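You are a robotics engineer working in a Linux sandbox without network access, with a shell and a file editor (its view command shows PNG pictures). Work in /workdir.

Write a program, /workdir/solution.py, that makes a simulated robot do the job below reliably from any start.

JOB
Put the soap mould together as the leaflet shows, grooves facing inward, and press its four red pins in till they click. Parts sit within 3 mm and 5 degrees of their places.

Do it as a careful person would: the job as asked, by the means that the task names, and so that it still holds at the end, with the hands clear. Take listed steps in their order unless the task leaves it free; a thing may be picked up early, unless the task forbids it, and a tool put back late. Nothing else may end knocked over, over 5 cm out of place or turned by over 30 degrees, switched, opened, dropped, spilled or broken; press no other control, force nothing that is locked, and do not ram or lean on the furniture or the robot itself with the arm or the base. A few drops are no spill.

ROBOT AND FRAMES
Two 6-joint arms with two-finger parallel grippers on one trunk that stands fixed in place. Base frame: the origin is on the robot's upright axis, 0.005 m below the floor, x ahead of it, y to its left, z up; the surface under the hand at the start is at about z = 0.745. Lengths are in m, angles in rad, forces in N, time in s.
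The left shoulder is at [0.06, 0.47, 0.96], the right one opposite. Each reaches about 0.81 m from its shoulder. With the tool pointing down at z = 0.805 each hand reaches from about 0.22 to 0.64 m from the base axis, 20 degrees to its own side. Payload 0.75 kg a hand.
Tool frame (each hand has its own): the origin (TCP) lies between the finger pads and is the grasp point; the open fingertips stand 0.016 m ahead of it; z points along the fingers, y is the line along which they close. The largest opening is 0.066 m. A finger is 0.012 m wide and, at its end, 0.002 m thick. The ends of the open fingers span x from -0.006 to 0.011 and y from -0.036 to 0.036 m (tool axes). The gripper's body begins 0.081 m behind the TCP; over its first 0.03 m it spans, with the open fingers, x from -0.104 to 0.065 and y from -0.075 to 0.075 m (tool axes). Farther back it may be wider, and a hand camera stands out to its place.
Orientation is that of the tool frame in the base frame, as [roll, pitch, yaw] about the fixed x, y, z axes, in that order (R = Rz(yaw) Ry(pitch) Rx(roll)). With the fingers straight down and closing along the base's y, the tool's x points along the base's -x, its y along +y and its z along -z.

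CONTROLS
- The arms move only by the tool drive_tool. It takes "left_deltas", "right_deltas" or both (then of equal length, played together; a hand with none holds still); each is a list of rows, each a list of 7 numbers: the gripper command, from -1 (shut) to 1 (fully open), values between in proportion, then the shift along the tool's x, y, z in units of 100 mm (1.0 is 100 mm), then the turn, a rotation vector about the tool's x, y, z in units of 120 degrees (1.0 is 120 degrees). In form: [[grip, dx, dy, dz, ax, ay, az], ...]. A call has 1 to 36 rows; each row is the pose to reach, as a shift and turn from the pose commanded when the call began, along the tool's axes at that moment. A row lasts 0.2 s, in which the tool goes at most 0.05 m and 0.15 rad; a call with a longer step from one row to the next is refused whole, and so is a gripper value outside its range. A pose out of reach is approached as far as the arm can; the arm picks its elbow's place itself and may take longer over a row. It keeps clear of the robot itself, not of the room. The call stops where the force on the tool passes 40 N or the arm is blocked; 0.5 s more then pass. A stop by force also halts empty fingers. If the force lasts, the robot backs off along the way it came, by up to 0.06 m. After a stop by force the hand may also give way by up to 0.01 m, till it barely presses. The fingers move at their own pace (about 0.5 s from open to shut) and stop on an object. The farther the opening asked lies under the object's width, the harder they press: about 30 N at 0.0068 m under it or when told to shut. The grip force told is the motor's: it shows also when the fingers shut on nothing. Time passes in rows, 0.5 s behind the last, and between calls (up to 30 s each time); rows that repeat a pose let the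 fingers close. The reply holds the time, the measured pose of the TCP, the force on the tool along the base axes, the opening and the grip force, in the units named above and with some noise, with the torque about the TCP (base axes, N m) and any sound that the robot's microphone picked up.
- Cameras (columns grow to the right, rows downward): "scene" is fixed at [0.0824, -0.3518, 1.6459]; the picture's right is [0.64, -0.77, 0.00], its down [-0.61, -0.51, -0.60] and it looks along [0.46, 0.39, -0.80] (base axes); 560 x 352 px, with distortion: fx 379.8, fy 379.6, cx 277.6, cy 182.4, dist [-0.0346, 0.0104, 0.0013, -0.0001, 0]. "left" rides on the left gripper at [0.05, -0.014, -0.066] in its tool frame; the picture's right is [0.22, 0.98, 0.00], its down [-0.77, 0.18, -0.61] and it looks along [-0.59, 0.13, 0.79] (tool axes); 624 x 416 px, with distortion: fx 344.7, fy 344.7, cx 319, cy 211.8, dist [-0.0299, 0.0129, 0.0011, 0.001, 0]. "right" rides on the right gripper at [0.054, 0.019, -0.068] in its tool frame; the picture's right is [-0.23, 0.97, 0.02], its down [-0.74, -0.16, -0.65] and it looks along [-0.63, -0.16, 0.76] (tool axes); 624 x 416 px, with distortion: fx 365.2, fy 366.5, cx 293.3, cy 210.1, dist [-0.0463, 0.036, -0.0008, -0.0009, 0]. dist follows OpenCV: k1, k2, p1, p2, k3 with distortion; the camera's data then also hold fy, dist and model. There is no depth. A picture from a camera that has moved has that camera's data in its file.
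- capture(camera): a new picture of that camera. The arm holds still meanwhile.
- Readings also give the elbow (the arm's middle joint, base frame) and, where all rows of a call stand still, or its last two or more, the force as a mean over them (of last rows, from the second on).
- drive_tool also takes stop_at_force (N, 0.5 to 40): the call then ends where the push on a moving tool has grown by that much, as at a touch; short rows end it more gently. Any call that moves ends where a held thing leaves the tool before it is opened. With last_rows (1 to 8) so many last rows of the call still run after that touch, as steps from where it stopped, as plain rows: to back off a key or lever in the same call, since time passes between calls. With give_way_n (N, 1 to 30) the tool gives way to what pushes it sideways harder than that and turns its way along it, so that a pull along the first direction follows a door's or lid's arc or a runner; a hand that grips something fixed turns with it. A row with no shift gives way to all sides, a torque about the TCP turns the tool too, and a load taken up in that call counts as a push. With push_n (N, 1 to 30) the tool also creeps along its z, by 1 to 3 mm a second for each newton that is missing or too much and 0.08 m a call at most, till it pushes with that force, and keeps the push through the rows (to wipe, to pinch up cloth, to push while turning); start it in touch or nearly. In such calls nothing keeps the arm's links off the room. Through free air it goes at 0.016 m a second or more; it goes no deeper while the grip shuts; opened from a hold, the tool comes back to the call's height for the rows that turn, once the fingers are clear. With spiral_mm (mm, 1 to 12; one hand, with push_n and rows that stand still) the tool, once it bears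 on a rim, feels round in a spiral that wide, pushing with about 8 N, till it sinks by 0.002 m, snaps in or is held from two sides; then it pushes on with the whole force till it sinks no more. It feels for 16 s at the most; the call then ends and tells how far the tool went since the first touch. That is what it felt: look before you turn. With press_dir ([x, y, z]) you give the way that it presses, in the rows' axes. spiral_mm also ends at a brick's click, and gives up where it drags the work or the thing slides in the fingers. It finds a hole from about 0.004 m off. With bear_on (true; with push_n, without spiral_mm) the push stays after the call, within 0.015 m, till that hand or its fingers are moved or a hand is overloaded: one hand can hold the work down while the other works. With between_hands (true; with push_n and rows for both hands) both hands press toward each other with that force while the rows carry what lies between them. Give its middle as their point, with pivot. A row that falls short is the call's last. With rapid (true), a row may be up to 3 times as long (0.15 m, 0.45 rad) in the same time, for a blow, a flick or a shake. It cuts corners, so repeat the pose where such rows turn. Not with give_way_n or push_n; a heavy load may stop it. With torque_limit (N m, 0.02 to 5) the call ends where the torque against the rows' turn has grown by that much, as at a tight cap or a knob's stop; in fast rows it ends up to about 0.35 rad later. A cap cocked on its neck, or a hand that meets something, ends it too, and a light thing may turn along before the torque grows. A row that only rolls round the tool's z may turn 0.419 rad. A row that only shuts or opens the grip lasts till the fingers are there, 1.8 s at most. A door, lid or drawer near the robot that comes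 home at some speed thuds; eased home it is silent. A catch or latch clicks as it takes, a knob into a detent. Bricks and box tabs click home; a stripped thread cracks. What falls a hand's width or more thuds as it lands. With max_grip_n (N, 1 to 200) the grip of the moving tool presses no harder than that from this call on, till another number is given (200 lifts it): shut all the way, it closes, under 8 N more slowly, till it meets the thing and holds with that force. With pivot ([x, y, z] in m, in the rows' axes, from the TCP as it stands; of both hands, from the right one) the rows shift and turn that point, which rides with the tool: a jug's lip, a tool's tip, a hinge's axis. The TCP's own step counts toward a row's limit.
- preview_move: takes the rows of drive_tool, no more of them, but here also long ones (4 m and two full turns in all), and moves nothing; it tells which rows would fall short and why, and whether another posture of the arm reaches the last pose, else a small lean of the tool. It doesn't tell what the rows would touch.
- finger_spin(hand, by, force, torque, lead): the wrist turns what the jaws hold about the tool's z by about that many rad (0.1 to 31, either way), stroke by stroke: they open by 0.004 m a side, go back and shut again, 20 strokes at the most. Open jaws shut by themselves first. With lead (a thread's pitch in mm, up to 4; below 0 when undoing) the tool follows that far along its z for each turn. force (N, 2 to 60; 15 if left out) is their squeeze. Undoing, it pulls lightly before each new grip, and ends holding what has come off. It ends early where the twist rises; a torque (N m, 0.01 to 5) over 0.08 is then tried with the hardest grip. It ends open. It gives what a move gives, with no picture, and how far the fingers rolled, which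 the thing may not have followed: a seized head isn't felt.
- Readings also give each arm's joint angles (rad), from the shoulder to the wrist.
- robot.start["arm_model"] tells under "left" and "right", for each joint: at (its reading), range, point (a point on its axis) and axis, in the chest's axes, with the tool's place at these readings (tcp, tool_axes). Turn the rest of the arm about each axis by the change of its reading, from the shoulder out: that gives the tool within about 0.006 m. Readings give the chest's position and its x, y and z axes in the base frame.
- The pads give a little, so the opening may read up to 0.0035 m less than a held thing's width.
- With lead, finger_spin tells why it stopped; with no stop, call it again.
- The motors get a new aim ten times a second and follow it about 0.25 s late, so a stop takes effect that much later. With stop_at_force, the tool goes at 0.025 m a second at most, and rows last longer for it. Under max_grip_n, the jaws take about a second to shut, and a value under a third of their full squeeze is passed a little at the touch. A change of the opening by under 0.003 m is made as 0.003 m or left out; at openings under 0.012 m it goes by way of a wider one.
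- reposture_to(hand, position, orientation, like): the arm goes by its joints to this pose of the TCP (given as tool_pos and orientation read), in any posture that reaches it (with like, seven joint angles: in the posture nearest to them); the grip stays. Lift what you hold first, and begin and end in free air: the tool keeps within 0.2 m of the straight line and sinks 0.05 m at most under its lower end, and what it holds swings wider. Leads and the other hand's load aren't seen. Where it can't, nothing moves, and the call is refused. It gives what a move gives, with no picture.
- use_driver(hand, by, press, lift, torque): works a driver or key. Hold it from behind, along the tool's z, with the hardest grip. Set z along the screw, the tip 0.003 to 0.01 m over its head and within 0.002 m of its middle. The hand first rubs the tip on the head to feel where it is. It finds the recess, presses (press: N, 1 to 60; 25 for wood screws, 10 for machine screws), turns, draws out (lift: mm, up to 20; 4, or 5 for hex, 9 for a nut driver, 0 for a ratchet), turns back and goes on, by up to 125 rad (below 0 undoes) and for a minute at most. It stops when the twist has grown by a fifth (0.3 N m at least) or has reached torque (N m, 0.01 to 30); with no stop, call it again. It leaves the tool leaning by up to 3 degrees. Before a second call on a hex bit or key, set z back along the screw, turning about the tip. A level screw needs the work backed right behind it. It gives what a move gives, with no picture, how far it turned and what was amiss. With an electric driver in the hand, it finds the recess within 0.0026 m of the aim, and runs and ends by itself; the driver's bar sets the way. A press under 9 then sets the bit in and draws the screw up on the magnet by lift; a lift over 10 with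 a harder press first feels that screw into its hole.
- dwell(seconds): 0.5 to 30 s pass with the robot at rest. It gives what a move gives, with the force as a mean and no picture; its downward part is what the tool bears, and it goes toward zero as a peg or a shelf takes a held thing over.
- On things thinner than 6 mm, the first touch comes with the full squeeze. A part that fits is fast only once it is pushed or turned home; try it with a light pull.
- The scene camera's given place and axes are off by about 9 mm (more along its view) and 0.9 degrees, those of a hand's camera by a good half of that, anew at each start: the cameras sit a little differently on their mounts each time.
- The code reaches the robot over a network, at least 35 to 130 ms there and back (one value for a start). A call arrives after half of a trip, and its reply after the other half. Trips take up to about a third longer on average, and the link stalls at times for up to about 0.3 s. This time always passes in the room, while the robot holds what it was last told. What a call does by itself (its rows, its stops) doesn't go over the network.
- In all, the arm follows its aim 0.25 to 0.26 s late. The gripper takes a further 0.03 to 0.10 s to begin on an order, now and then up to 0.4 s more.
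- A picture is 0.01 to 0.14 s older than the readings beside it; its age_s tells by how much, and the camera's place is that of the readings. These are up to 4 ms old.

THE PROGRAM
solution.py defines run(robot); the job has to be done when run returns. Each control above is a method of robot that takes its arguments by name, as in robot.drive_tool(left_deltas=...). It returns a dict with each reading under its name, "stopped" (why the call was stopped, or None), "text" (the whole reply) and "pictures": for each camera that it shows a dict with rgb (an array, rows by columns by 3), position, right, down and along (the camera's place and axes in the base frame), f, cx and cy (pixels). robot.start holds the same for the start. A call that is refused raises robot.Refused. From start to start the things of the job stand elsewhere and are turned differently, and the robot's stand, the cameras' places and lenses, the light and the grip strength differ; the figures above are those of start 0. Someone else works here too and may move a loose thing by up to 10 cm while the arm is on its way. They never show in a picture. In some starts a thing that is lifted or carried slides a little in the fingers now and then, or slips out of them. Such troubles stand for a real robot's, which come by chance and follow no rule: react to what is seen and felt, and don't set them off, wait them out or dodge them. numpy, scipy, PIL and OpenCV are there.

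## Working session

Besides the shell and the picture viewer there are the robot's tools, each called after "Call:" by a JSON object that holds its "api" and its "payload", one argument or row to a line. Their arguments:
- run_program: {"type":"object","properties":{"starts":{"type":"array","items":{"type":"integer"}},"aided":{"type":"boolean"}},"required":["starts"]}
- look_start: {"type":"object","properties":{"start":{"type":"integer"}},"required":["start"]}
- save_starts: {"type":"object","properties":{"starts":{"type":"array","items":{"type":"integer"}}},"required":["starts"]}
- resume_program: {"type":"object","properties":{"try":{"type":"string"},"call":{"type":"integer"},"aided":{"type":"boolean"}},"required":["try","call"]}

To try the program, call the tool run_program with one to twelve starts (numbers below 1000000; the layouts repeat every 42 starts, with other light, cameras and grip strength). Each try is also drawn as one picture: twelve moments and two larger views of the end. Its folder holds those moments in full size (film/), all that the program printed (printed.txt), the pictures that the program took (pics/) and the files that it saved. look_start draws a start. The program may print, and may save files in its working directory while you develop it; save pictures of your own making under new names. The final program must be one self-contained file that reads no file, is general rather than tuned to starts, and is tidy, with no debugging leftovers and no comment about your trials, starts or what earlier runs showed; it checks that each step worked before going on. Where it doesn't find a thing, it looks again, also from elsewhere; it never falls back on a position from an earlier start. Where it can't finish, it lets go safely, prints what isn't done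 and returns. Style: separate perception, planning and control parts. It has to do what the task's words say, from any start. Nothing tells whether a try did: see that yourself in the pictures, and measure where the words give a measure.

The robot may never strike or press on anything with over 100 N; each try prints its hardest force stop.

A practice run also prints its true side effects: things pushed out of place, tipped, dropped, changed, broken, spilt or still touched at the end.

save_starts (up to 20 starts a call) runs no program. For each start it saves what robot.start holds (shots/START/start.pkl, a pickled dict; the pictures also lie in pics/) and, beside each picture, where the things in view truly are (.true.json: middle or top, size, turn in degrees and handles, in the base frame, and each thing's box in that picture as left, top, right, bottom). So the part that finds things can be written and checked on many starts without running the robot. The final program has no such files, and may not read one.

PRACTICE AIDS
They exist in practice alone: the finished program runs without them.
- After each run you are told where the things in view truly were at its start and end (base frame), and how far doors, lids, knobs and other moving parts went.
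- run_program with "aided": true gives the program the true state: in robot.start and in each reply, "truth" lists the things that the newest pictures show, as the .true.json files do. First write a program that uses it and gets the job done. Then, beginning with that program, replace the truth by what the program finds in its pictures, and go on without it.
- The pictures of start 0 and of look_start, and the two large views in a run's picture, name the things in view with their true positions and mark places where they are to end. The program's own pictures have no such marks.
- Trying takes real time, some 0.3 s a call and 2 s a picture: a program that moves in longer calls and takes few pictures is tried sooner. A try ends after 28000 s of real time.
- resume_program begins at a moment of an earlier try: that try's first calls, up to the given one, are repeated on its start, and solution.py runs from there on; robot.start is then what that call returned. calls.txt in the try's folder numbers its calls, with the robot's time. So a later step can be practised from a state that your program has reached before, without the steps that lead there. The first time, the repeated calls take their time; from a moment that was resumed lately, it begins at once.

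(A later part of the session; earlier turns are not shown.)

```bash
cd /workdir && cat tools/n.sh tools/ov.sh; ls runs | grep 02[56]; tools/ov.sh 026; for s in 0 5 13 14 4 9; do echo == $s; grep -h -E "CAUGHT|THROUGH.*attempt [1-9]|SETBACK|DRAWIN" runs/026_start$s/notes.txt | cut -c1-110; done
```

```text
#!/bin/bash
# n.sh run from to [pattern]
awk -v a=$2 -v b=$3 '$1>=a && $1<=b' runs/$1/notes.txt | grep -E "${4:- AT |CAUGHT|THROUGH|feel|SETBACK|press|TEXT}" | sed -E 's/^ *([0-9]+) +[0-9.]+ +/\1 /; s/([0-9]\.[0-9]{2})[0-9]/\1/g' | cut -c1-${W:-170}
#!/bin/bash
# ov.sh RUN : one line per start
for r in runs/$1_*; do echo -n "${r#runs/}: "; grep -E "ROUTE|THROUGH|SETBACK|snap|CRASH|END|thud|force" $r/notes.txt | sed -E 's/^ *([0-9]+) +[0-9.]+ +/\1 /; s/^[0-9]+ THROUGH .* attempt (.*)/\1/; s/^([0-9]+) ROUTE ([0-9]+)\.. (.)[a-z]* ?(.)[a-z]* pick (.).*/|\1 \3\4\2\5/; s/^[0-9]+ ROUTE .* hand over.*/>/; s/^[0-9]+ ROUTE .* put down.*/_/; s/^[0-9]+ ROUTE .* fit . (.).*/#\1:/; s/^([0-9]+) SETBACK (the |there is )?(.*)/[\1 \3]/; s/^.*heard: snap.*/*/; s/^([0-9]+) .*thud.*/(\1 thud)/; s/^([0-9]+) TEXT.*force.*/(\1 F)/; s/cannot be made out in the/unseen/; s/long divider/ld/; s/short divider/sd/; s/ arm cannot reach that far/ reach/; s/END cpu ([0-9]+).* real ([0-9]+).*/END \1 \2/' | tr '\n' ' '; echo; done
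026_start0
026_start13
026_start14
026_start4
026_start5
026_start9
026_start0: |104 lw10L > #0: 0 |184 lw0L #1: 0 |223 sw0L #1: 0 0 0 0 0 |341 sw5L > #0: 0 0 4 0 |482 pn0L #0: 0 * |540 pn0R #3: 0 * |600 pn5R > #2: 0 * |674 pn7L > #1: 0 * |758 ld3R #0: 0 |810 ld1R #1: 0 |862 sd1R #3: 0 1 |953 sd2R #2: 0 0 |1021 sd6R > #0: 0 0 |1099 sd6R > #1: 0 0 1174 END 150 1913 
026_start13: |79 lw7L > #0: 0 |146 lw0L #1: 0 |194 sw1L #1: 0 0 0 |256 sw6L > #0: 1 0 0 |366 pn0L #0: 0 * |430 pn1R #1: 0 * |494 pn5L > #3: 0 * |564 pn6R > #2: 0 * |641 ld2R #0: 3 |778 ld1R #1: 0 |828 sd0R #3: 0 0 |883 sd3R #2: [924 sd unseen right hand] > #1: 0 0 |1018 sd3R #2: [1143 right reach] [1150 mould is not to be found] (1151 F) [1157 mould is not to be found] [1164 mould is not to be found] (1166 F) 1166 END 151 2553 
026_start14: |81 lw3L #0: 0 |135 lw0L #1: 0 |171 sw0L [181 short wall slipped out of the left hand] |235 lw3L #0: 0 |290 sw0L #1: 0 0 0 |362 sw2L #0: 1 1 1 6 0 |643 pn0L #2: 0 * |701 pn1R #3: 0 * |761 pn1R #1: 0 * |823 pn5L #0: 1 * |913 ld6R > #0: 0 |982 ld9R > #1: 3 |1130 sd5R > #3: 0 0 |1197 sd5R > #0: 0 0 |1262 sd5R > #2: 0 0 |1318 sd6R > #1: 0 0 1405 END 187 2547 
026_start4: |79 lw6L > #0: 0 |134 lw0L #1: 0 |180 sw1L #1: 2 0 2 0 0 |327 sw5L > #0: 0 0 0 2 0 |483 pn0L #0: 0 * |546 pn0R #1: 0 * |610 pn0R #2: 0 * |686 pn10R #3: 0 * |747 ld1R #0: 1 |829 ld1R #1: 0 |889 sd1R #3: [982 right reach] [982 right reach] [982 right reach] [982 right reach] 994 END 105 1591 
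026_start5: |79 lw6L > #0: 0 |144 lw0L #1: 0 |207 sw0L #1: 0 0 0 |274 sw5L > #0: 0 0 0 |368 pn2R #3: 0 * |427 pn3R #2: 0 * |496 pn3L #0: 0 (566 F) * |589 pn8R [603 right hand missed the pin] |660 pn10R [661 right arm finds no free way] |718 pn12R [733 right hand missed the pin] |790 pn11R [804 right hand missed the pin] 807 END 153 1282 
026_start9: |79 lw7L > #0: 0 [162 long wall does not sit in its place] |192 lw5R #0: 0 |257 lw0L #1: 0 |306 sw0L [314 short wall slipped out of the left hand] |344 sw0L #1: 0 0 0 [605 left reach] [605 left reach] [605 left reach] 617 END 85 907 
== 0
 235  361.9 DRAWIN 0 [0.9 0.3]
 393  495.4 CAUGHT short wall 0 (20.299999999999997, 'long wall')
 404  503.0 CAUGHT short wall 0 (20.299999999999997, 'long wall')
 414  509.2 CAUGHT short wall 0 (20.299999999999997, 'long wall')
 454  536.1 CAUGHT short wall 0 (20.299999999999997, 'long wall')
 466  543.9 THROUGH short wall 0 (20.299999999999997, 'long wall') attempt 4
 931 1132.2 CAUGHT short divider 3 (17.599999999999998, 'long divider')
 944 1140.2 THROUGH short divider 3 (17.599999999999998, 'long divider') attempt 1
== 5
 603  753.8 SETBACK the right hand missed the pin
 661  862.9 SETBACK the right arm finds no free way
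 733  994.1 SETBACK the right hand missed the pin
 804 1122.8 SETBACK the right hand missed the pin
== 13
 304  424.2 CAUGHT short wall 0 (41.8, 'long wall')
 336  444.3 THROUGH short wall 0 (41.8, 'long wall') attempt 1
 692  887.3 CAUGHT long divider 0 (37.9, 'short wall')
 713  900.4 CAUGHT long divider 0 (37.9, 'short wall')
 729  909.6 CAUGHT long divider 0 (37.9, 'short wall')
 762  934.0 THROUGH long divider 0 (37.9, 'short wall') attempt 3
 924 1112.7 SETBACK the short divider cannot be made out in the right hand
1074 1284.8 CAUGHT short divider 2 (37.9, 'long wall')
1108 1307.8 CAUGHT short divider 2 (37.9, 'long wall')
1142 1328.8 CAUGHT short divider 2 (37.9, 'long wall')
1143 1330.2 SETBACK the right arm cannot reach that far
1150 1344.3 SETBACK the mould is not to be found
1157 1354.7 SETBACK the mould is not to be found
1164 1364.4 SETBACK the mould is not to be found
== 14
 181  269.3 SETBACK the short wall slipped out of the left hand
 375  532.6 DRAWIN 1 [0.5 1.1]
 413  559.9 CAUGHT short wall 0 (41.8, 'long wall')
 450  586.1 THROUGH short wall 0 (41.8, 'long wall') attempt 1
 462  594.1 CAUGHT short wall 0 (20.299999999999997, 'long wall')
 474  602.3 CAUGHT short wall 0 (20.299999999999997, 'long wall')
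 485  609.2 CAUGHT short wall 0 (20.299999999999997, 'long wall')
 523  636.8 THROUGH short wall 0 (41.8, 'long wall') attempt 1
 539  648.2 CAUGHT short wall 0 (20.299999999999997, 'long wall')
 550  655.2 CAUGHT short wall 0 (20.299999999999997, 'long wall')
 566  666.2 CAUGHT short wall 0 (20.299999999999997, 'long wall')
 607  696.6 THROUGH short wall 0 (41.8, 'long wall') attempt 1
 621  707.2 THROUGH short wall 0 (20.299999999999997, 'long wall') attempt 6
 861 1003.5 CAUGHT pin 0 (51.7, 'short wall')
 881 1018.0 THROUGH pin 0 (51.7, 'short wall') attempt 1
1052 1239.1 CAUGHT long divider 1 (37.9, 'short wall')
1073 1253.7 CAUGHT long divider 1 (37.9, 'short wall')
1096 1270.4 CAUGHT long divider 1 (37.9, 'short wall')
1114 1282.9 THROUGH long divider 1 (37.9, 'short wall') attempt 3
== 4
 194  297.9 DRAWIN 1 [0.7 1.0]
 228  322.7 CAUGHT short wall 1 (41.8, 'long wall')
 239  329.7 CAUGHT short wall 1 (41.8, 'long wall')
 251  338.1 THROUGH short wall 1 (41.8, 'long wall') attempt 2
 295  371.7 THROUGH short wall 1 (41.8, 'long wall') attempt 2
 356  457.5 DRAWIN 0 [1.1 0.5]
 445  516.7 CAUGHT short wall 0 (20.299999999999997, 'long wall')
 454  522.7 CAUGHT short wall 0 (20.299999999999997, 'long wall')
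 464  529.1 THROUGH short wall 0 (20.299999999999997, 'long wall') attempt 2
 802  972.3 CAUGHT long divider 0 (37.9, 'short wall')
 813  979.5 THROUGH long divider 0 (37.9, 'short wall') attempt 1
 943 1120.8 CAUGHT short divider 3 (37.9, 'long wall')
 956 1128.5 CAUGHT short divider 3 (37.9, 'long wall')
 975 1141.6 CAUGHT short divider 3 (37.9, 'long wall')
 982 1149.6 SETBACK the right arm cannot reach that far
 982 1149.6 SETBACK the right arm cannot reach that far
 982 1149.6 SETBACK the right arm cannot reach that far
 982 1149.6 SETBACK the right arm cannot reach that far
== 9
 162  246.2 SETBACK the long wall does not sit in its place
 314  438.6 SETBACK the short wall slipped out of the left hand
 356  516.8 DRAWIN 0 [1.7 0.8]
 400  546.8 CAUGHT short wall 1 (20.299999999999997, 'long wall')
 416  558.5 CAUGHT short wall 1 (20.299999999999997, 'long wall')
 432  569.9 CAUGHT short wall 1 (20.299999999999997, 'long wall')
 435  574.4 DRAWIN 0 [3.5 1.4]
 480  605.4 CAUGHT short wall 1 (20.299999999999997, 'long wall')
 495  615.9 CAUGHT short wall 1 (20.299999999999997, 'long wall')
 510  626.3 CAUGHT short wall 1 (20.299999999999997, 'long wall')
 516  633.0 DRAWIN 0 [6.6 1.4]
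 566  668.3 CAUGHT short wall 1 (20.299999999999997, 'long wall')
 583  680.3 CAUGHT short wall 1 (20.299999999999997, 'long wall')
 599  692.1 CAUGHT short wall 1 (20.299999999999997, 'long wall')
 605  699.0 DRAWIN 0 [8.4 1.5]
 605  699.0 SETBACK the left arm cannot reach that far
 605  699.0 SETBACK the left arm cannot reach that far
 605  699.0 SETBACK the left arm cannot reach that far
```

```bash
cd /workdir && W=170 tools/n.sh 026_start4 900 994 " AT |CAUGHT|THROUGH|feel|SETBACK|TEXT|guide|load|settle|watcher" | head -120
```

```text
902 load 0.56 0.56 [0.4 0.1 -0.5 3.5 -0.8 6.6] 1.80
902 AT 37.26 [-1.8 -2.3 38.4 -2.0 -1.7 41.4] push 0.19 
905 load 0.49 0.49 [-0.7 -0.1 0.4 2.2 1.0 -3.5] 1.80
905 AT 37.26 [1.6 -2.2 8.8 1.4 -2.6 8.5] push 0.92 
905 settle [-1.5 2.2 -0.3 -1.5 2.6 0.0] 0.92
906 settle [-3.4 -0.1 -2.2 -3.4 0.3 -1.6] -1.05
907 settle [-0.2 0.5 -0.4 -0.2 1.0 0.9] 0.27
908 settle [-0.1 0.5 -0.4 -0.1 1.1 0.9] -0.53
909 guide 2.50 [-0.1 1.4 5.1 -0.3 0.8 3.6] -1.23
910 guide 2.50 [-0.4 0.9 7.2 -0.5 0.2 5.5] -0.62
912 load 0.51 0.51 [-0.4 0.0 -1.1 -0.4 2.9 1.5] 1.80
912 AT 37.26 [-0.1 1.2 7.6 -0.3 0.2 5.8] push -0.62 
912 settle [0.2 -1.1 -5.0 0.2 -0.2 -3.3] -0.62
912 settle [0.2 -1.1 -5.0 0.2 -0.2 -3.3] -0.62
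913 settle [-0.1 0.4 2.3 -0.1 0.8 4.0] -0.58
914 settle [-0.8 -0.1 -2.4 -0.8 -0.0 -0.4] -0.17
915 settle [-1.6 -1.0 -1.0 -1.6 -0.9 1.0] 0.04
916 settle [-0.2 -0.5 0.0 -0.2 -1.4 0.9] -1.77
917 settle [0.9 0.1 0.0 0.9 0.6 1.3] -1.97
919 load 0.52 0.52 [0.1 -0.1 -0.4 0.6 3.7 -0.7] 1.80
919 AT 37.26 [-0.8 -0.0 2.4 -1.0 -0.7 0.8] push -1.97 
919 settle [0.9 0.1 0.2 0.9 0.7 1.7] -1.97
919 settle [0.9 0.1 0.2 0.9 0.7 1.7] -1.97
920 settle [-1.5 -1.0 -0.3 -1.5 -0.4 -0.4] -2.35
921 settle [1.9 1.0 -1.1 1.9 1.2 1.2] -1.13
922 settle [-0.8 -0.6 1.8 -0.8 -0.9 2.3] -2.80
923 settle [-0.2 0.4 -4.7 -0.2 0.1 -4.0] -2.28
924 settle [0.3 0.7 3.7 0.3 0.4 4.2] -3.61
926 load 0.52 0.52 [0.1 -0.2 -0.6 0.0 0.5 -2.2] 1.80
926 AT 37.26 [0.0 -0.9 -1.4 -0.1 -0.3 -1.6] push -3.61 
926 settle [0.0 0.9 3.9 0.0 0.3 4.2] -3.61
926 settle [0.0 0.9 3.9 0.0 0.3 4.2] -3.61
927 settle [1.4 1.9 6.6 1.4 1.7 7.7] -4.46
928 settle [1.9 2.0 4.7 1.9 1.9 5.9] -7.34
929 settle [-0.1 -0.2 -1.6 -0.1 -0.5 -2.1] -5.48
930 settle [-1.0 -0.3 0.8 -1.0 0.6 -0.1] -5.89
931 settle [2.2 2.1 2.1 2.2 2.1 3.0] -6.76
933 load 0.52 0.52 [0.5 -0.1 -0.8 -0.1 3.1 -3.4] 1.80
933 AT 37.26 [-2.0 -2.2 0.4 -2.0 -1.6 -0.5] push -6.76 
934 guide -3.00 [0.5 0.9 -1.0 0.4 1.4 -0.2] -1.97
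935 guide -3.00 [0.6 0.9 -1.5 0.5 1.4 -0.3] -0.38
936 guide -3.00 [0.8 1.0 -1.7 0.8 1.6 -0.3] 0.26
937 guide -3.00 [1.4 1.1 -3.3 1.4 1.9 -1.1] 1.51
938 guide -3.00 [0.7 1.0 -6.6 0.6 1.9 -4.8] 0.53
940 load 0.47 0.47 [1.1 0.1 -1.5 5.4 -56.4 -3.8] 1.80
940 AT 37.26 [1.7 0.0 -10.7 1.2 2.3 0.7] push 0.53 
940 feel [-1.5 -2.1 -0.7] 0.53
941 feel [-1.1 -1.9 1.6] -1.74
943 load 0.51 0.51 [0.1 0.1 -0.7 -0.8 -24.6 1.3] 1.80
943 AT 37.26 [2.0 -0.2 -15.0 1.2 2.1 0.7] push -1.74 
943 CAUGHT short divider 3 (37.9, 'long wall')
944 guide 2.50 [1.5 -0.8 -12.8 0.7 1.6 2.3] -1.60
946 load 0.52 0.52 [-0.1 0.1 -1.0 -0.9 -1.2 0.4] 1.80
946 AT 37.26 [1.5 -0.5 -12.7 0.7 1.6 2.9] push -1.60 
947 guide 2.50 [0.2 -1.1 -12.2 -0.6 1.1 2.7] -3.52
948 guide -3.00 [0.6 -0.7 -16.6 -0.2 1.4 -1.0] 0.86
949 guide -3.00 [0.9 -0.9 -18.3 0.0 1.3 -2.5] -0.80
951 load 0.48 0.48 [0.2 0.0 -0.8 1.8 -38.2 6.7] 1.80
951 AT 37.26 [2.2 -0.5 -21.3 0.5 0.7 0.9] push -0.80 
951 feel [-0.6 -0.6 -0.9] -0.80
952 feel [-0.2 -0.7 0.1] -2.16
953 feel [0.3 -0.5 0.2] -3.46
954 feel [0.5 1.1 2.1] -5.62
956 load 0.46 0.46 [-0.1 -0.5 -0.4 -13.5 -15.8 1.5] 1.80
956 AT 37.26 [2.2 -1.4 -26.4 0.3 -1.7 -0.5] push -5.62 
956 CAUGHT short divider 3 (37.9, 'long wall')
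957 guide 2.50 [1.7 -1.1 -23.9 -0.2 -2.1 1.8] -2.31
959 load 0.44 0.44 [0.0 -0.0 -0.3 0.3 4.7 -4.7] 1.80
959 AT 37.26 [2.1 -1.0 -23.9 -0.0 -1.6 1.6] push -2.31 
960 guide 2.50 [1.9 0.1 -22.7 -0.2 -0.3 3.0] -0.41
961 guide 2.50 [1.8 -0.0 -22.6 -0.3 -0.4 3.1] -1.61
962 guide 2.50 [1.8 -0.0 -22.6 -0.3 -0.4 3.1] -1.19
963 guide 2.50 [1.9 0.4 -22.7 -0.2 0.1 3.0] 0.73
964 guide 2.50 [1.9 0.6 -22.7 -0.2 0.3 3.0] 0.33
965 guide -3.00 [2.8 0.7 -24.8 0.6 0.4 1.1] 2.02
967 load 0.44 0.44 [0.4 -0.0 -0.4 4.8 2.3 -9.4] 1.80
967 AT 37.26 [2.4 -0.5 -24.8 0.2 1.1 1.1] push 2.02 
967 feel [-0.4 -1.0 -1.1] 2.02
968 feel [-0.9 -1.5 -1.3] 1.40
969 feel [-1.0 -1.6 -0.4] 2.64
970 feel [-0.9 -1.5 -0.4] 2.02
971 feel [-0.8 -1.4 -0.4] 1.02
972 feel [-0.6 -1.1 -0.4] -1.58
973 feel [-0.2 0.6 -0.1] -1.50
975 load 0.47 0.47 [-0.3 -0.1 0.0 -5.5 -7.8 5.8] 1.80
975 AT 37.26 [3.0 -0.7 -28.7 0.5 -1.0 0.8] push -1.50 
975 CAUGHT short divider 3 (37.9, 'long wall')
976 guide 5.00 [1.2 -1.0 -20.4 -1.0 -1.4 7.4] -0.00
977 guide 5.00 [0.1 0.4 -10.2 -2.0 0.5 16.9] -0.05
978 guide 5.00 [-0.1 0.3 -0.5 -2.2 0.7 26.3] -1.40
979 guide 5.00 [1.4 1.8 8.7 -0.8 2.3 36.1] 0.09
980 guide 5.00 [1.2 1.5 5.2 -1.0 2.3 32.5] -1.93
981 guide 5.00 [-0.1 -0.3 6.2 -2.1 1.0 32.6] -2.62
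982 guide 5.00 [1.4 1.5 6.2 -0.7 2.8 33.3] 0.03
982 SETBACK the right arm cannot reach that far
982 SETBACK the right arm cannot reach that far
982 SETBACK the right arm cannot reach that far
982 SETBACK the right arm cannot reach that far
```

```bash
cd /workdir; ls dev; ls runs/026_start4 | grep -v "^k_\|^ck_"; sed -n 1,200p dev/harness.py | head -110
```

```text
__pycache__
a.py
cal1.py
cal2.py
cal3.py
cal4.py
ex.py
ex2.py
ex3.py
ex4.py
ex5.py
ex6.py
ex7.py
fr.py
fr2.py
fr3.py
grip1.py
harness.py
jt.py
kin.py
load.py
p1.py
plot.py
pr.py
q.py
refit.py
show.py
step1.py
step2.py
step3.py
step4.py
stop.py
t1.py
t2.py
t3.py
t_cal.py
t_col.py
t_find.py
t_ld.py
t_mask.py
t_ortho.py
t_route.py
t_watch.py
tr.py
vis.py
why.py
calls.txt
film
film.png
notes.txt
pics
printed.txt
rec.pkl
solution.py
import numpy as np,cv2,pickle,os,sys,time,json,glob,traceback,io
G=None;LOG=None;STATE={'call':0,'time':0,'truth':None}
def fmt(x):
    if isinstance(x,(float,np.floating)):return f'{x:.3f}'
    if isinstance(x,np.ndarray):return '['+' '.join(f'{v:.1f}' for v in x.ravel())+']'
    return str(x)
def note(*a):
    s=f"{STATE['call']:4d} {STATE['time']:6.1f} "+' '.join(fmt(x) for x in a)
    if LOG:LOG.write(s+'\n');LOG.flush()
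    else:print(s)
def draw(view,parts,scene=None,zoom=1,mask=False):
    im=cv2.resize(view.rgb[:,:,::-1],None,fx=zoom,fy=zoom,interpolation=cv2.INTER_CUBIC).copy()
    for t in G['trace_all']([view],parts,scene or parts,3):
        w=t.match(1.)[1]
        for p,a,b in zip(t.origin,w,t.weight):
            if b>0:cv2.circle(im,(int((p[0]+.5)*zoom*16-8),int((p[1]+.5)*zoom*16-8)),14,(0,255,0) if a>.3*b else(255,0,255),-1,16,4)
    if mask:cv2.drawContours(im,[c*zoom for c in cv2.findContours(view.hidden,cv2.RETR_LIST,1)[0]],-1,(0,255,255))
    return im
class P(pickle.Pickler):
    def persistent_id(s,o):
        if isinstance(o,Recorder):return 'robot'
        if isinstance(o,type) and o.__module__==G['__name__'] and G.get(o.__name__) is o:return o.__name__
class U(pickle.Unpickler):
    def persistent_load(s,n):return STATE.get('robot') if n=='robot' else G[n]
def dump(o,f):
    with open(f,'wb') as h:P(h).dump(o)
def undump(f):return U(open(f,'rb')).load()
def checkpoint(job,name):
    if LOG:note('CHECKPOINT',name);dump(job,f"ck_{STATE['call']:04d}_{name.replace(' ','_')}.pkl")
def keep(name,*o):
    if LOG:dump(o,f"k_{STATE['call']:04d}_{name.replace(' ','_')}.pkl")
class Recorder:
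    def __init__(s,robot):s.robot=robot;s.start=robot.start;s.Refused=robot.Refused;s.f=open('rec.pkl','wb');s.put('start',{},robot.start)
    def put(s,n,kw,r):
        r=dict(r);r['pictures']={c:{k:v for k,v in p.items() if k!='rgb'} for c,p in r.get('pictures',{}).items()}
        pickle.dump((STATE['call'],n,kw,r),s.f);s.f.flush()
    def __getattr__(s,n):
        def call(**kw):
            try:r=getattr(s.robot,n)(**kw)
            except Exception as e:note('REFUSED',e);raise
            STATE['call']+=1;STATE['time']=r.get('time',STATE['time']);STATE['truth']=r.get('truth');s.put(n,kw,r)
            if n!='capture':
                ex=[l for l in r['text'].split('\n') if not l.startswith(('time','left_','right_','chest')) and 'joints allow' not in l and 'so far' not in l]
                if ex or r['stopped']:note('TEXT',r['stopped'],ex)
            return r
        return call
def main(robot,g,run,resume=None,action=None):
    global G,LOG
    G=g;LOG=open('notes.txt','w');t=time.process_time();t0=time.time()
    if resume:STATE['call']=int(os.path.basename(resume).split('_')[1])
    R=STATE['robot']=Recorder(robot)
    try:
        if resume:
            note('RESUME',resume);job=undump(resume)
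            if action:exec(compile(open(action).read(),action,'exec'),G);G['act'](job)
            else:job.work()
        elif action:exec(compile(open(action).read(),action,'exec'),G);G['act'](G['Job'](R))
        else:run(R)
    except Exception:note('CRASH',traceback.format_exc());print(traceback.format_exc()[-600:])
    finally:note('END cpu',time.process_time()-t,'real',time.time()-t0)
def records(d):
    f=open(d+'/rec.pkl','rb');out=[]
    try:
        while 1:out.append(pickle.load(f))
    except EOFError:return out
def gdesc(part,g):
    P=g.poses;tip=P[:3,3]+.016*P[:3,2]
    if part.kind=='pin':return f"h{tip[2]*1e3:.0f} a{np.degrees(np.arccos(-P[2,2])):.0f}{'u' if P[2,0]>0 else 'd'}"
    return f"x{tip[0]*1e3:.0f} z{tip[2]*1e3:.0f} t{np.degrees(np.arctan2(-P[0,2],-P[2,2])):.0f}{'u' if P[2,0]>0 else 'd'}"+(' flat' if abs(P[2,1])>.5 else '')
def rdesc(s):return f"{s.cost:.1f} {s.part.kind} {s.action} {s.arm.side[0].upper()} "+(str(s.target) if s.action=='fit' else fmt(s.target[:3,3]*1e3) if s.action=='put down' else gdesc(s.part,s.target))+(' at '+fmt(s.part.middle[:2]*1e3) if s.action=='pick' else '')
```

```bash
cd /workdir && W=150 tools/n.sh 026_start9 120 437 " AT |CAUGHT|THROUGH|feel|SETBACK|TEXT|DRAWIN|PLACED|seated|ROUTE" ; W=150 tools/n.sh 026_start9 384 437 "guide|mould"
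```

```text
121 AT 3.81 [-1.5 1.2 1.7 -1.5 2.0 0.3] push 0.90 
128 AT 3.81 [-0.3 1.0 1.7 -0.3 1.7 2.3] push 0.46 
135 AT 3.81 [0.2 -0.6 2.6 0.2 -1.4 3.3] push -0.55 
139 AT 3.81 [0.2 0.1 -3.4 0.2 -0.4 -3.4] push 0.27 
139 THROUGH long wall 0 (3.9, 'base') attempt 0
143 AT 0.00 [-0.2 -0.4 1.3 -0.2 -1.0 0.5] push -0.92 
150 AT 0.00 [-1.1 -0.8 2.9 -1.1 -3.2 1.2] push -0.53 
157 AT 0.00 [-1.9 -2.4 0.2 -1.9 -4.9 0.2] push -1.65 
162 seated long wall 0 [63.8 59.5 59.2 59.6 59.5]
162 PLACED long wall 0 False [-1.8 -0.6 -0.9 -1.9 -4.6 -0.1 -2.0 -2.8 -0.5]
162 SETBACK the long wall does not sit in its place
192 seated long wall 0 [69.8 65.8 66.0 65.7 65.8]
192 PLACED long wall 0 False [-1.4 -0.4 -0.4 -1.5 -4.3 0.1 -1.5 -2.7 -0.1]
192 seated long wall 1 [12.3 8.3 5.8 8.4 8.3]
192 ROUTE 5.2 long wall pick R x-70 z20 t-35u at [615.1 -36.3]
202 ROUTE 0.8 long wall fit R 0
206 AT 3.81 [-0.8 1.3 64.9 -0.8 -1.5 65.1] push -4.66 
209 AT 3.81 [1.5 -0.8 14.7 1.5 -2.0 14.7] push 1.04 
216 AT 3.81 [2.1 0.7 7.6 2.1 -0.8 7.8] push -3.73 
223 AT 3.81 [-0.1 0.7 -0.3 -0.1 -0.5 -1.0] push -2.32 
230 AT 3.81 [1.9 1.0 3.3 1.9 2.2 2.8] push -1.85 
237 AT 3.81 [1.3 -0.8 4.1 1.3 -0.6 3.2] push -3.50 
240 AT 3.81 [0.1 0.9 -2.5 0.1 -0.4 -3.1] push -5.09 
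240 THROUGH long wall 0 (3.9, 'base') attempt 0
245 AT 0.00 [0.1 0.1 1.2 0.1 -1.2 0.7] push -5.34 
252 AT 0.00 [-0.7 -0.6 1.0 -0.7 -1.4 0.6] push -5.15 
257 seated long wall 0 [67.4 63.2 63.0 63.3 63.0]
257 PLACED long wall 0 True [-0.6 0.1 0.5 -0.6 -0.8 0.3 -0.6 -0.3 0.4]
257 ROUTE 0.8 long wall pick L x-28 z20 t-15d at [492.7 199.1]
265 ROUTE 0.3 long wall fit L 1
269 AT 3.81 [1.0 0.8 77.6 1.0 1.5 76.5] push 0.80 
272 AT 3.81 [2.7 2.6 11.1 2.7 2.5 10.3] push 0.51 
279 AT 3.81 [-0.9 -1.6 2.5 -0.9 -0.6 2.2] push 0.01 
286 AT 3.81 [0.5 -0.3 2.8 0.5 -1.1 3.5] push -1.17 
290 AT 3.81 [0.6 -1.2 1.9 0.6 -0.8 2.7] push -3.74 
294 AT 3.81 [0.3 0.1 0.7 0.3 0.7 2.1] push -2.34 
298 AT 3.81 [-0.4 -0.4 -3.4 -0.4 0.2 -3.0] push 1.51 
298 THROUGH long wall 1 (3.9, 'base') attempt 0
301 AT 0.00 [0.2 -0.3 0.5 0.2 0.2 0.7] push 0.88 
306 seated long wall 1 [66.7 62.3 62.9 62.1 62.3]
306 PLACED long wall 1 True [0.2 -0.8 0.3 0.2 0.5 0.4 0.2 -0.4 0.4]
306 ROUTE 0.4 short wall pick L x14 z20 t15u at [420.6 310.8]
314 TEXT stopped in row 6 (left hand): the held thing left the tool; the commanded pose is now the measured one ['stopped in row 6 (left hand): the he
314 SETBACK the short wall slipped out of the left hand
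344 seated long wall 1 [72.3 68.2 68.3 68.3 68.3]
344 PLACED long wall 1 True [0.6 -1.3 1.0 0.6 -0.0 0.8 0.6 -0.7 0.9]
344 seated long wall 0 [75.0 71.0 71.0 71.1 71.1]
344 PLACED long wall 0 True [-0.3 0.6 0.6 -0.3 -0.7 0.2 -0.2 -0.3 0.4]
344 seated short wall 0 [25.5 21.5 11.6 21.6 22.4 9.0 11.8 16.1 11.1 16.9 11.3 17.4 17.6 19.9 8.6 21.7 22.2]
344 seated short wall 1 [10.6 6.6 7.2 7.1 7.4 5.6 8.4 8.1 3.8 7.4 6.8 6.0 6.4 4.9 6.6 5.8 9.2]
344 ROUTE 0.5 short wall pick L x14 z20 t15u at [421.9 310.5]
352 ROUTE 0.2 short wall fit L 1
356 AT 40.86 [-3.4 -4.1 36.9 -6.0 -1.2 35.2] push -0.98 
356 DRAWIN 0 [1.7 0.8]
359 AT 40.86 [4.1 -2.7 10.3 1.4 -2.6 19.1] push -0.04 
365 AT 40.86 [-0.5 1.0 6.2 -3.1 -0.0 14.7] push -1.99 
369 AT 40.86 [-0.7 -0.2 3.6 -2.4 -0.3 9.3] push -6.60 
374 AT 40.86 [0.9 -0.2 2.6 -0.6 -0.3 9.1] push -4.14 
383 AT 40.86 [-1.6 0.3 -7.1 -2.8 0.4 -3.2] push -0.90 
383 THROUGH short wall 1 (41.8, 'long wall') attempt 0
388 AT 19.84 [-0.8 -0.5 4.6] push 0.39 
400 AT 19.84 [-0.7 1.5 0.2] push -2.11 
400 CAUGHT short wall 1 (20.29999999999997, 'long wall')
403 AT 19.84 [-0.1 1.3 5.2] push -1.06 
416 AT 19.84 [-1.4 0.5 -0.1] push -0.44 
416 CAUGHT short wall 1 (20.29999999999997, 'long wall')
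419 AT 19.84 [-0.8 0.6 5.1] push -1.19 
432 AT 19.84 [-1.4 1.0 0.9] push -0.69 
432 CAUGHT short wall 1 (20.29999999999997, 'long wall')
435 DRAWIN 0 [3.5 1.4]
384 guide 2.50 [-0.6 -0.5 7.6] 0.12
385 guide 2.50 [-2.8 0.4 6.2] 0.47
386 guide 2.50 [-1.1 -0.2 4.8] 0.39
388 mould 0.71 [0.1 -0.1 -0.3] [-0.6 0.1 -0.6 -0.2] [1.1 -0.8 1.1 0.2]
389 guide 2.50 [0.9 -0.5 0.3] -0.40
390 guide 2.50 [1.0 -0.3 1.4] -0.95
391 guide 2.50 [-0.8 0.4 3.5] 0.78
392 guide 2.50 [-0.8 0.5 3.8] 0.48
393 guide 2.50 [-0.5 0.5 4.9] 0.15
394 guide -3.00 [-2.4 1.8 1.9] -0.10
395 guide -3.00 [-2.4 1.9 2.0] -1.50
396 guide -3.00 [-2.2 1.8 1.5] -2.84
397 guide -3.00 [-2.0 2.1 0.5] -2.48
398 guide -3.00 [-1.0 2.2 -2.0] -2.11
400 mould 0.60 [0.0 -0.3 -1.4] [-0.6 0.1 -0.6 -0.9] [1.2 -0.6 1.2 0.2]
401 guide 2.50 [0.1 0.9 4.2] -1.06
403 mould 0.68 [-0.0 -0.0 -0.5] [-0.6 0.2 -0.6 -1.1] [1.2 -0.6 1.2 0.3]
404 guide 2.50 [-1.8 2.3 6.3] -3.45
405 guide 2.50 [-1.8 2.2 6.2] -3.69
406 guide 2.50 [-2.0 1.8 5.6] -2.55
407 guide 2.50 [-1.5 1.4 5.3] -3.05
408 guide 2.50 [-1.9 1.7 5.5] -4.06
409 guide -3.00 [-1.2 1.2 2.2] -4.44
410 guide -3.00 [-1.4 1.2 0.5] -3.77
411 guide -3.00 [-1.7 1.2 0.5] -3.02
412 guide -3.00 [-2.8 0.9 0.9] -1.65
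413 guide -3.00 [-3.2 0.9 1.1] -0.65
414 guide -3.00 [-3.3 1.0 0.8] -0.44
416 mould 0.58 [-0.0 -0.4 0.1] [-0.8 0.2 -0.8 -2.0] [1.2 -1.2 1.2 0.5]
417 guide 2.50 [-0.8 0.5 4.8] -1.19
419 mould 0.65 [0.0 0.0 -0.8] [-0.8 0.3 -0.8 -2.7] [1.3 -1.1 1.3 0.6]
420 guide 2.50 [-1.8 1.3 5.4] 0.91
421 guide 2.50 [-1.8 1.3 5.4] -1.68
422 guide 2.50 [-1.7 1.2 5.3] -2.30
423 guide 2.50 [-1.7 1.2 5.3] -1.57
424 guide 2.50 [-1.4 1.3 4.2] -3.34
425 guide -3.00 [-1.4 1.4 2.9] -1.91
426 guide -3.00 [-1.9 1.7 2.4] -1.72
427 guide -3.00 [-2.3 1.9 2.6] -1.54
428 guide -3.00 [-1.8 1.8 0.8] -1.80
429 guide -3.00 [-1.9 1.9 0.8] -1.73
430 guide -3.00 [-3.3 1.6 1.3] -0.69
432 mould 0.59 [0.0 -0.3 -0.5] [-0.9 0.4 -0.9 -3.6] [1.4 -1.6 1.4 0.8]
433 guide 5.00 [0.3 -1.0 -10.1 -4.7 1.7 -8.5] -1.11
434 guide 5.00 [0.1 -0.5 1.9 -4.8 1.8 4.5] -2.96
435 guide 5.00 [2.4 -1.3 4.1 -2.5 0.8 8.3] -6.13
```

```bash
cd /workdir && cat src/f_tracking.py
```

```text
# ==================================================================================================
# Perception: keeping track of the loose parts, the mould and the hands' loads
# ==================================================================================================

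FAINT, POOR, GOOD = 0.24, 0.3, 0.45  # qualities of a fit


def hold_basis(tool, part):
    """Turns twists about the fingertips, along the tool's axes, into twists of a held part."""
    axes, lever = tool[:3, :3], part.pose[:3, 3] - apply(tool, [0, 0, 0.01])
    return np.block([[axes, np.cross(axes.T, lever).T], [np.zeros((3, 3)), axes]])


def hold_spread(tool, part, looseness=1.0):
    """How unsure a held part's pose is: mostly along the pads, and a little by the arm's readings."""
    basis = hold_basis(tool, part) * looseness * [0.003, 0.0005, 0.003, 0.02, 0.06, 0.012]
    return basis @ basis.T + spread(0.3 * MM, 0.0015)


def pad_twists(tool, part, along, deep, pitch):
    """Twists of a part between the pads: all combinations of some steps along x and z and round y."""
    return grid(along, [0], deep, [0], pitch, [0]) @ hold_basis(tool, part).T


def slide_along(views, bench, part, covariance):
    """Moves a bar to where it fits best along its length, which its long edges alone don't tell."""
    pose, finds = part.pose, []
    twists = np.outer(span(0.009, 0.001), np.r_[pose[:3, 0], 0, 0, 0])
    for slide in span(0.045, 0.015):
        part.pose = pose @ shift(slide)
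        finds.append((try_pose(views, [part], bench.parts, covariance, twists) - abs(slide), part.pose))
    part.pose = max(finds, key=lambda find: find[0])[1]
    note("  slide", np.array([q for q, _ in finds]) * 100, length(part.pose[:3, 3] - pose[:3, 3]) / MM)  #DBG


def find_load(views, bench, arm, carried=False):
    """Searches for how the load lies between the fingers, first near where it was, then widely."""
    part, tool = arm.load, arm.tool()

    def attempt(x, z, pitch):
        part.pose = tool @ shift(x, 0, z + 0.01) @ turn("y", pitch) @ shift(z=-0.01) @ arm.hold
        twists = pad_twists(tool, part, span(0.007, 0.001), span(0.007, 0.001), span(0.09, 0.01))
        return try_pose(views, [part], bench.parts, hold_spread(tool, part), twists), part.pose

    quality, pose = attempt(0, 0, 0)
    first = quality  #DBG
    slips = grid(span(0.024 * carried, 0.012), span(0.012 * carried, 0.012), span(0.48, 0.16))
    for slip in slips[np.argsort(length(slips * [1, 1, 0.06]))[1:]]:
        if quality > GOOD and (part.kind != "pin" or length(slip[:2])):  # a pin's head fits at any slant
            continue
        found = attempt(*slip)
        if found[0] > max(quality, POOR) + 0.06:
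            quality, pose = found
    note(" load", first, quality, offset(inverse(tool) @ pose @ inverse(arm.hold), np.eye(4)) * 1e3, arm.opening / MM)  #DBG
    if quality > POOR:
        part.pose = pose
        if carried and part.kind != "pin":
            slide_along(views, bench, part, hold_spread(tool, part))
        arm.hold = inverse(tool) @ part.pose
    part.pose = tool @ arm.hold
    return quality > POOR


def follow(views, bench, parts, reach=0.008):
    """Looks for some resting parts near where they were; leaves them there if the fit is poor."""
    before = parts[0].pose
    twists = sliding_twists(before, span(reach, reach / 6), span(reach, reach / 8), span(6 * reach, reach))
    quality = try_pose(views, parts, bench.parts, part_spread(parts[0]), twists)
    note("  follow", parts[0].kind, len(parts), quality, offset(parts[0].pose, before) * 1e3)  #DBG
    if quality < POOR:
        move_together(parts, before)
    return quality > POOR


def belied(views, bench, parts):
    """Whether some parts should show well in the views, but don't."""
    found, expected = Fit(trace_all(views, parts, bench.parts, 4), None).evidence(width=2.0)
    return expected > 40 and found < POOR * expected


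def track_part(views, bench, part):
    """Fits a loose part and its neighbours anew; tells whether it is still about where it was."""
    others, before = [other for other in bench.loose if other is not part], part.middle
    for holder in others:
        if holder.kind == "holder" and part.gap_to(holder) < -0.002:
            follow(views, bench, [part] + [other for other in others if other.gap_to(holder) < -0.002])
    for other in others:
        if part.gap_to(other) < 0.04:
            follow(views, bench, [other], 0.003)
    found = follow(views, bench, [part])
    if found and part.kind != "pin":
        slide_along(views, bench, part, part_spread(part))
    keep("part", views, part, bench.parts)  #DBG
    return found and length(part.middle - before) < 0.02


def find_seated(views, bench, part, least=FAINT):
    """Tells whether a part is at its seat, and finds how it lies there: maybe some way up, or askew."""
    if part.kind == "pin":
        ways = shift(z=np.arange(0, 0.05, 0.008))
    else:
        first, second = grid(*[[0] + [height * MM for height, _ in GATES[part.kind]]] * 2).T
        ways = shift(z=(first + second) / 2) @ turn("y", (first - second) / part.size[0])
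    twists = grid(span(0.003, 0.001), span(0.003, 0.001), span(0.004, 0.001), [0], [0], [0])
    views, before, finds = closest_views(views, part, 4) or views, part.pose, []
    covariance = flat_spread(1 * MM, 0.01, 2 * MM, 0.015)
    for part.pose in (before, *bench.seat_pose(part.kind, part.seat) @ ways):
        finds.append((try_pose(views, [part], bench.parts, covariance, twists) - 0.04 * bool(finds), part.pose))
    quality, part.pose = max(finds, key=lambda find: find[0])
    note("  seated", part.kind, part.seat, np.array([q for q, _ in finds]) * 100)  #DBG
    if quality < least:
        part.pose = before
        return False
    fit(views, bench.parts, [([part], covariance)], [other for other in bench.mould if other is not part])
    return True


def review_mould(views, bench):
    """Checks the parts in the mould, and looks for any more in the seats whose turn it is."""
    for part in bench.mould[:0:-1]:
        if find_seated(views, bench, part):
            bench.judge(part)
        elif not part.checked or bench.is_free(part) and belied(views, bench, [part]):
            bench.parts.remove(part)
    for kind, index in bench.open_seats:
        part = Part(kind, bench.seat_pose(kind, index), bench.base.scale, index)
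        vacant = all((other.kind, other.seat) != (kind, index) for other in bench.parts)
        if vacant and (kind, index) in bench.due_seats and find_seated(views, bench, part, POOR):
            doubles = [other for other in bench.parts if other.kind == kind and part.gap_to(other) < 0]
            if all(other in bench.loose for other in doubles):
                bench.parts = [other for other in bench.parts if other not in doubles] + [part]
                bench.judge(part)


def find_mould(views, bench):
    """Finds the mould anew, wherever it may have been moved; tells whether that worked."""
    mould, rough, finds = bench.mould, find_base(views, bench.table), []
    for pose in [bench.base.pose] + ([rough.pose] if rough else []):
        move_together(mould, pose)
        twists = sliding_twists(pose, span(0.016, 0.002), span(0.016, 0.002), span(0.07, 0.01))
        finds.append((try_pose(views, mould, bench.parts, flat_spread(0.004, 0.02), twists), bench.base.pose))
    quality, pose = max(finds, key=lambda find: find[0])
    move_together(mould, pose)
    note("mould", quality, pose[:3, 3] / MM, yaw_of(pose) / DEG)  #DBG
    return quality > POOR


def track_mould(views, bench, arm=None):
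    """Fits the mould as a whole, then part by part together with an arm's load."""
    mould, pinned = bench.mould, sum(part.kind == "pin" and part.checked for part in bench.mould) > 1
    before = bench.base.pose  #DBG
    for part in mould[1:]:
        if pinned and part.checked:
            part.pose = bench.seat_pose(part.kind, part.seat)
    if belied(views, bench, mould) and not follow(views, bench, mould):
        raise Setback("the mould is not where it was")
    fit(views, bench.parts, [(mould, flat_spread(0.4 * MM, 0.002))])
    groups = [([arm.load], hold_spread(arm.tool(), arm.load, 0.3))] if arm else []
    for part in mould[1:]:
        if part.checked and not pinned and belied(views, bench, [part]):
            follow(views, bench, [part])
        play = flat_spread(0.15 * MM, 0.0015) if pinned else flat_spread(0.3 * MM, 0.003)
        groups.append(([part], play if part.checked else spread(0.001, 0.01)))
    result = fit(views, bench.parts, groups, [bench.base])
    note("  mould", result.quality(*mould), offset(bench.base.pose, before)[[0, 1, 5]] * 1e3, *[bench.misses(p)[:2, :2] / MM for p in mould if "wall" in p.kind])  #DBG
    if arm:
        arm.hold = inverse(arm.tool()) @ arm.load.pose
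    return result
```

```bash
cd /workdir && cat src/b_robot.py | sed -n 1,128p; cat dev/load.py
```

```text
# ==================================================================================================
# Models: the arms and hands
# ==================================================================================================

SHOULDER = {"left": (0.06, 0.47, 0.96), "right": (0.06, -0.47, 0.96)}
UPPER_ARM, ELBOW_CRANK, FOREARM, WRIST_TO_TCP = 0.30585, 0.19595, 0.3, 0.1998
JOINT_LOW = np.array([-1.9, -1.0, 0.48, -2.4, 0.28, -2.97])  # well off the ends and singularities
JOINT_HIGH = np.array([1.9, 1.2, 2.6, 2.4, 2.12, 2.97])
REST = np.array([0, -0.4, 2.15, 0, 1.3, 0])  # a posture out of the way
PLATFORM = np.array([[-1, -1, 0], [0.16, 1, 0.84]])  # the box that carries the shoulders
FINGERTIP = 0.016  # ahead of the TCP
FULL_OPENING, EMPTY_OPENING = 0.066, 0.0009

# Expected size of the errors that calibration finds: joint zeros, shoulder mount, camera mount.
ERROR_SPREAD = np.array([0.012] * 3 + [0.035] * 3 + [0.005, 0.005, 0.002, 0.004, 0.004]
                        + [0.005] * 3 + [0.005] * 3)

# Cross-sections of a finger: z, half width, inner face, outer face (from the edge of the opening).
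FINGER = np.array([[16, 6, 0, 2.2], [0, 12, 1.2, 7.5], [-20, 20, 2.8, 14], [-42, 29, 4.5, 21],
                   [-55, 28, 5.5, 25], [-62, 20, 5.5, 25], [-73, 20, 5.5, 25]]) * MM
FINGER_BALLS = np.array([[0, 2, 10, 8], [0, 4, -1, 12], [0, 7, -15, 17], [-10, 11, -34, 18],
                         [10, 11, -34, 18], [0, 14, -58, 26]]) * MM
# Balls (x, y, z, radius) round the gripper's rail, its motor, the wrist and the spare camera.
HAND_BALLS = np.array(
    [[x, y, -85, 19] for x in (-14, 12) for y in (-62, -37, -12, 12, 37, 62)]
    + [[-14, 0, -116, 32], [0, 0, -155, 42], [0, 0, -200, 40], [-55, 0, -125, 18]]
    + [[x, y, z, 17] for x, z in ((-103, -112), (-82, -121)) for y in (-11, 11)]) * MM


def link_frames(joints):
    """The frames of the six joints and of the TCP, from the shoulder."""
    q = np.moveaxis(np.asarray(joints), -1, 0)
    steps = (turn("z", q[0]), turn("y", q[1] + ELBOW_CRANK),
             shift(z=UPPER_ARM) @ turn("y", q[2] - ELBOW_CRANK), shift(z=FOREARM) @ turn("z", q[3]),
             turn("y", q[4]), turn("z", q[5]), shift(z=WRIST_TO_TCP))
    return list(itertools.accumulate(steps, np.matmul))


def solve_joints(tcp):
    """Elbow-up joint angles for TCP poses from the shoulder; the arm is straight where too short."""
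    wrist = tcp[..., :3, 3] - WRIST_TO_TCP * tcp[..., :3, 2]
    x, y, z = np.moveaxis(wrist, -1, 0)
    cosine = (x * x + y * y + z * z - UPPER_ARM ** 2 - FOREARM ** 2) / (2 * UPPER_ARM * FOREARM)
    waist, bend = np.arctan2(y, x), np.arccos(np.clip(cosine, -1, 1))
    lean = (np.arctan2(np.hypot(x, y), z)
            - np.arctan2(FOREARM * np.sin(bend), UPPER_ARM + FOREARM * np.cos(bend)))
    rest = turn("y", -lean - bend) @ turn("z", -waist) @ tcp
    return np.stack([waist, lean - ELBOW_CRANK, bend + ELBOW_CRANK,
                     np.arctan2(rest[..., 1, 2], rest[..., 0, 2]),
                     np.arccos(np.clip(rest[..., 2, 2], -1, 1)),
                     np.arctan2(rest[..., 2, 1], -rest[..., 2, 0])], -1)


def joint_margin(joints):
    """How far the tightest joint lies inside its working range."""
    return np.minimum(joints - JOINT_LOW, JOINT_HIGH - joints).min(-1)


def finger_points(opening, heights):
    """Points on the edges of the two fingers (2 x n x 3) at these heights along the tool's z."""
    half, inner, outer = (np.interp(-heights, -FINGER[:, 0], FINGER[:, k]) for k in (1, 2, 3))
    points = np.concatenate([np.c_[x, y + opening / 2, heights]
                             for x in (-half, half) for y in (inner, outer)])
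    return np.array([points, points * [1, -1, 1]])


class Arm:
    """What is known of one arm: its calibration and its present posture."""

    def __init__(self, side, eye, picture):
        self.side, self.nominal_eye = side, eye
        self.picture = picture  # any one from its camera, for the lens's data
        self.joints = np.zeros(6)
        self.opening = FULL_OPENING
        self.load, self.hold = None, np.eye(4)  # the part in the hand, and its pose from the TCP
        self.failures = 0  # setbacks with the present grasp
        self.set_errors(np.zeros(len(ERROR_SPREAD)))

    @property
    def rest(self):
        """The posture out of the way, turned a little inward."""
        return REST - [0.15 * np.sign(SHOULDER[self.side][1]), 0, 0, 0, 0, 0]

    def set_errors(self, errors):
        self.errors = errors
        self.mount = nudge(shift(*SHOULDER[self.side]), np.r_[errors[6:11], 0])
        self.eye = nudge(self.nominal_eye, errors[11:])

    def tool(self, joints=None):
        """Where the TCP truly is at these joint readings."""
        joints = self.joints if joints is None else joints
        return self.mount @ link_frames(joints + self.errors[:6])[-1]

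    def camera(self, joints=None):
        return self.tool(joints) @ self.eye

    def solve(self, tool):
        return solve_joints(inverse(self.mount) @ tool) - self.errors[:6]

    def jacobian(self, point):
        """The twist (6 x 6, about a point) that each joint gives in the present posture."""
        links = self.mount @ np.array(link_frames(self.joints + self.errors[:6])[:6])
        axes = links[range(6), :3, [2, 1, 1, 2, 1, 2]]
        return np.c_[np.cross(axes, point - links[:, :3, 3]), axes].T

    def hand_balls(self, opening):
        """Balls (x, y, z, radius) round the hand, in the tool's frame; the fingers' come first."""
        fingers = FINGER_BALLS + [0, opening / 2, 0, 0]
        camera = np.r_[apply(self.eye, [0, 0, -0.012]), 0.016]
        return np.vstack([fingers, fingers * [1, -1, 1, 1], camera, HAND_BALLS])

    def clears(self, part, grasps):
        """For which grasps, given in the part's frame, the hand's body stays off the part."""
        body = self.hand_balls(0)[2 * len(FINGER_BALLS):]
        return (part.distance(apply(part.pose @ grasps, body[:, :3])) - body[:, 3]).min(1) > 0.004

    def balls(self, joints=None, opening=None, loaded=False):
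        """Centres and radii of coarse balls round the whole arm, in one posture or in many."""
        joints = self.joints if joints is None else joints
        hand = self.hand_balls(self.opening if opening is None else opening)
        if loaded and self.load:
            load = self.load.balls()
            hand = np.r_[hand, np.c_[apply(self.hold, load[:, :3]), load[:, 3]]]
        links = link_frames(joints + self.errors[:6])
        forearm = np.outer(np.linspace(0, 0.85 * FOREARM, 7), [0, 0, 1])
        centres = np.concatenate([apply(self.mount @ links[-1], hand[:, :3]),
                                  apply(self.mount @ links[2], forearm)], -2)
        return centres, np.r_[hand[:, 3], [0.045] * len(forearm)]
import sys,pickle,glob,time,os;sys.path[:0]=['/workdir/dev','/workdir/tools']
from mont import mont
for _f in sorted(glob.glob('/workdir/src/[a-z]_*.py')):exec(compile(open(_f).read(),_f,'exec'))
np.set_printoptions(linewidth=200,suppress=True,precision=2)
import harness
from harness import note,draw,checkpoint,keep,undump,dump,records
harness.G=globals()
NAMES={'long mould wall':'long wall','short mould wall':'short wall','long divider':'long divider','short divider':'short divider','locking pin':'pin','pin block':'block','divider holder':'holder','mould base':'base','soap mould leaflet':'leaflet'}
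SHAPES["guard"]=Shape().add_solid((1000,200,260),"white")
def truth_of(d,upto=1e9):
    T={}
    for c,n,kw,r in records(d):
        if c>upto:break
        for t in r.get('truth') or []:
            if not any(k[0]==t['name'] and length(np.subtract(k[1],t['centre']))<.004 for k in T):T[(t['name'],tuple(t['centre']))]=t
    return list(T.values())
def true_parts(d,base):
    T=truth_of(d);b=[t for t in T if t['name']=='mould base'][0]
    f=lambda t:shift(*t['centre'][:2],t['foot_top_z'][0])@turn('z',t['yaw']*DEG)
    M=base.pose@inverse(f(b));out=[]
    for t in T:
        p=Part(NAMES[t['name']],M@f(t),base.scale);p.t=t;p.c=apply(M,t['centre']);out.append(p)
    return out
def surveys():
    for f in sorted(glob.glob('/workdir/runs/0*_*/ck_*survey.pkl')):
        j=undump(f)
        if len(j.cal)>10:yield os.path.dirname(f),j
class Friction:pass
Part.checked=False
def plan_pic(j,views,area=None,step=0.001,parts=None):
    b=j.bench;area=WORKSPACE if area is None else area
    top=TopView(b.table+0.015,step,area);im=np.uint8(top.blend(views,lambda v:v.rgb.astype(np.float32)))[:,:,::-1].copy()
    for p in parts or b.parts:
        for box in (p.shape.boxes if p.kind=='pin' else [(p.shape.low,p.shape.high)]):
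            c=apply(p.pose,grid(*zip(*box))*p.scale)[:,:2]
            cv2.polylines(im,[cv2.convexHull(np.int32((c-area[0])/step))],True,(255,0,255))
    return np.ascontiguousarray(im.swapaxes(0,1)[::-1,::-1])
Bench.setbacks=0;Bench.dice=np.random.default_rng(0)
def quiet():globals()['note']=lambda *a:0
Bench.fence=np.array([0.2,-0.98,0]),0.62
Arm.failures=0
```

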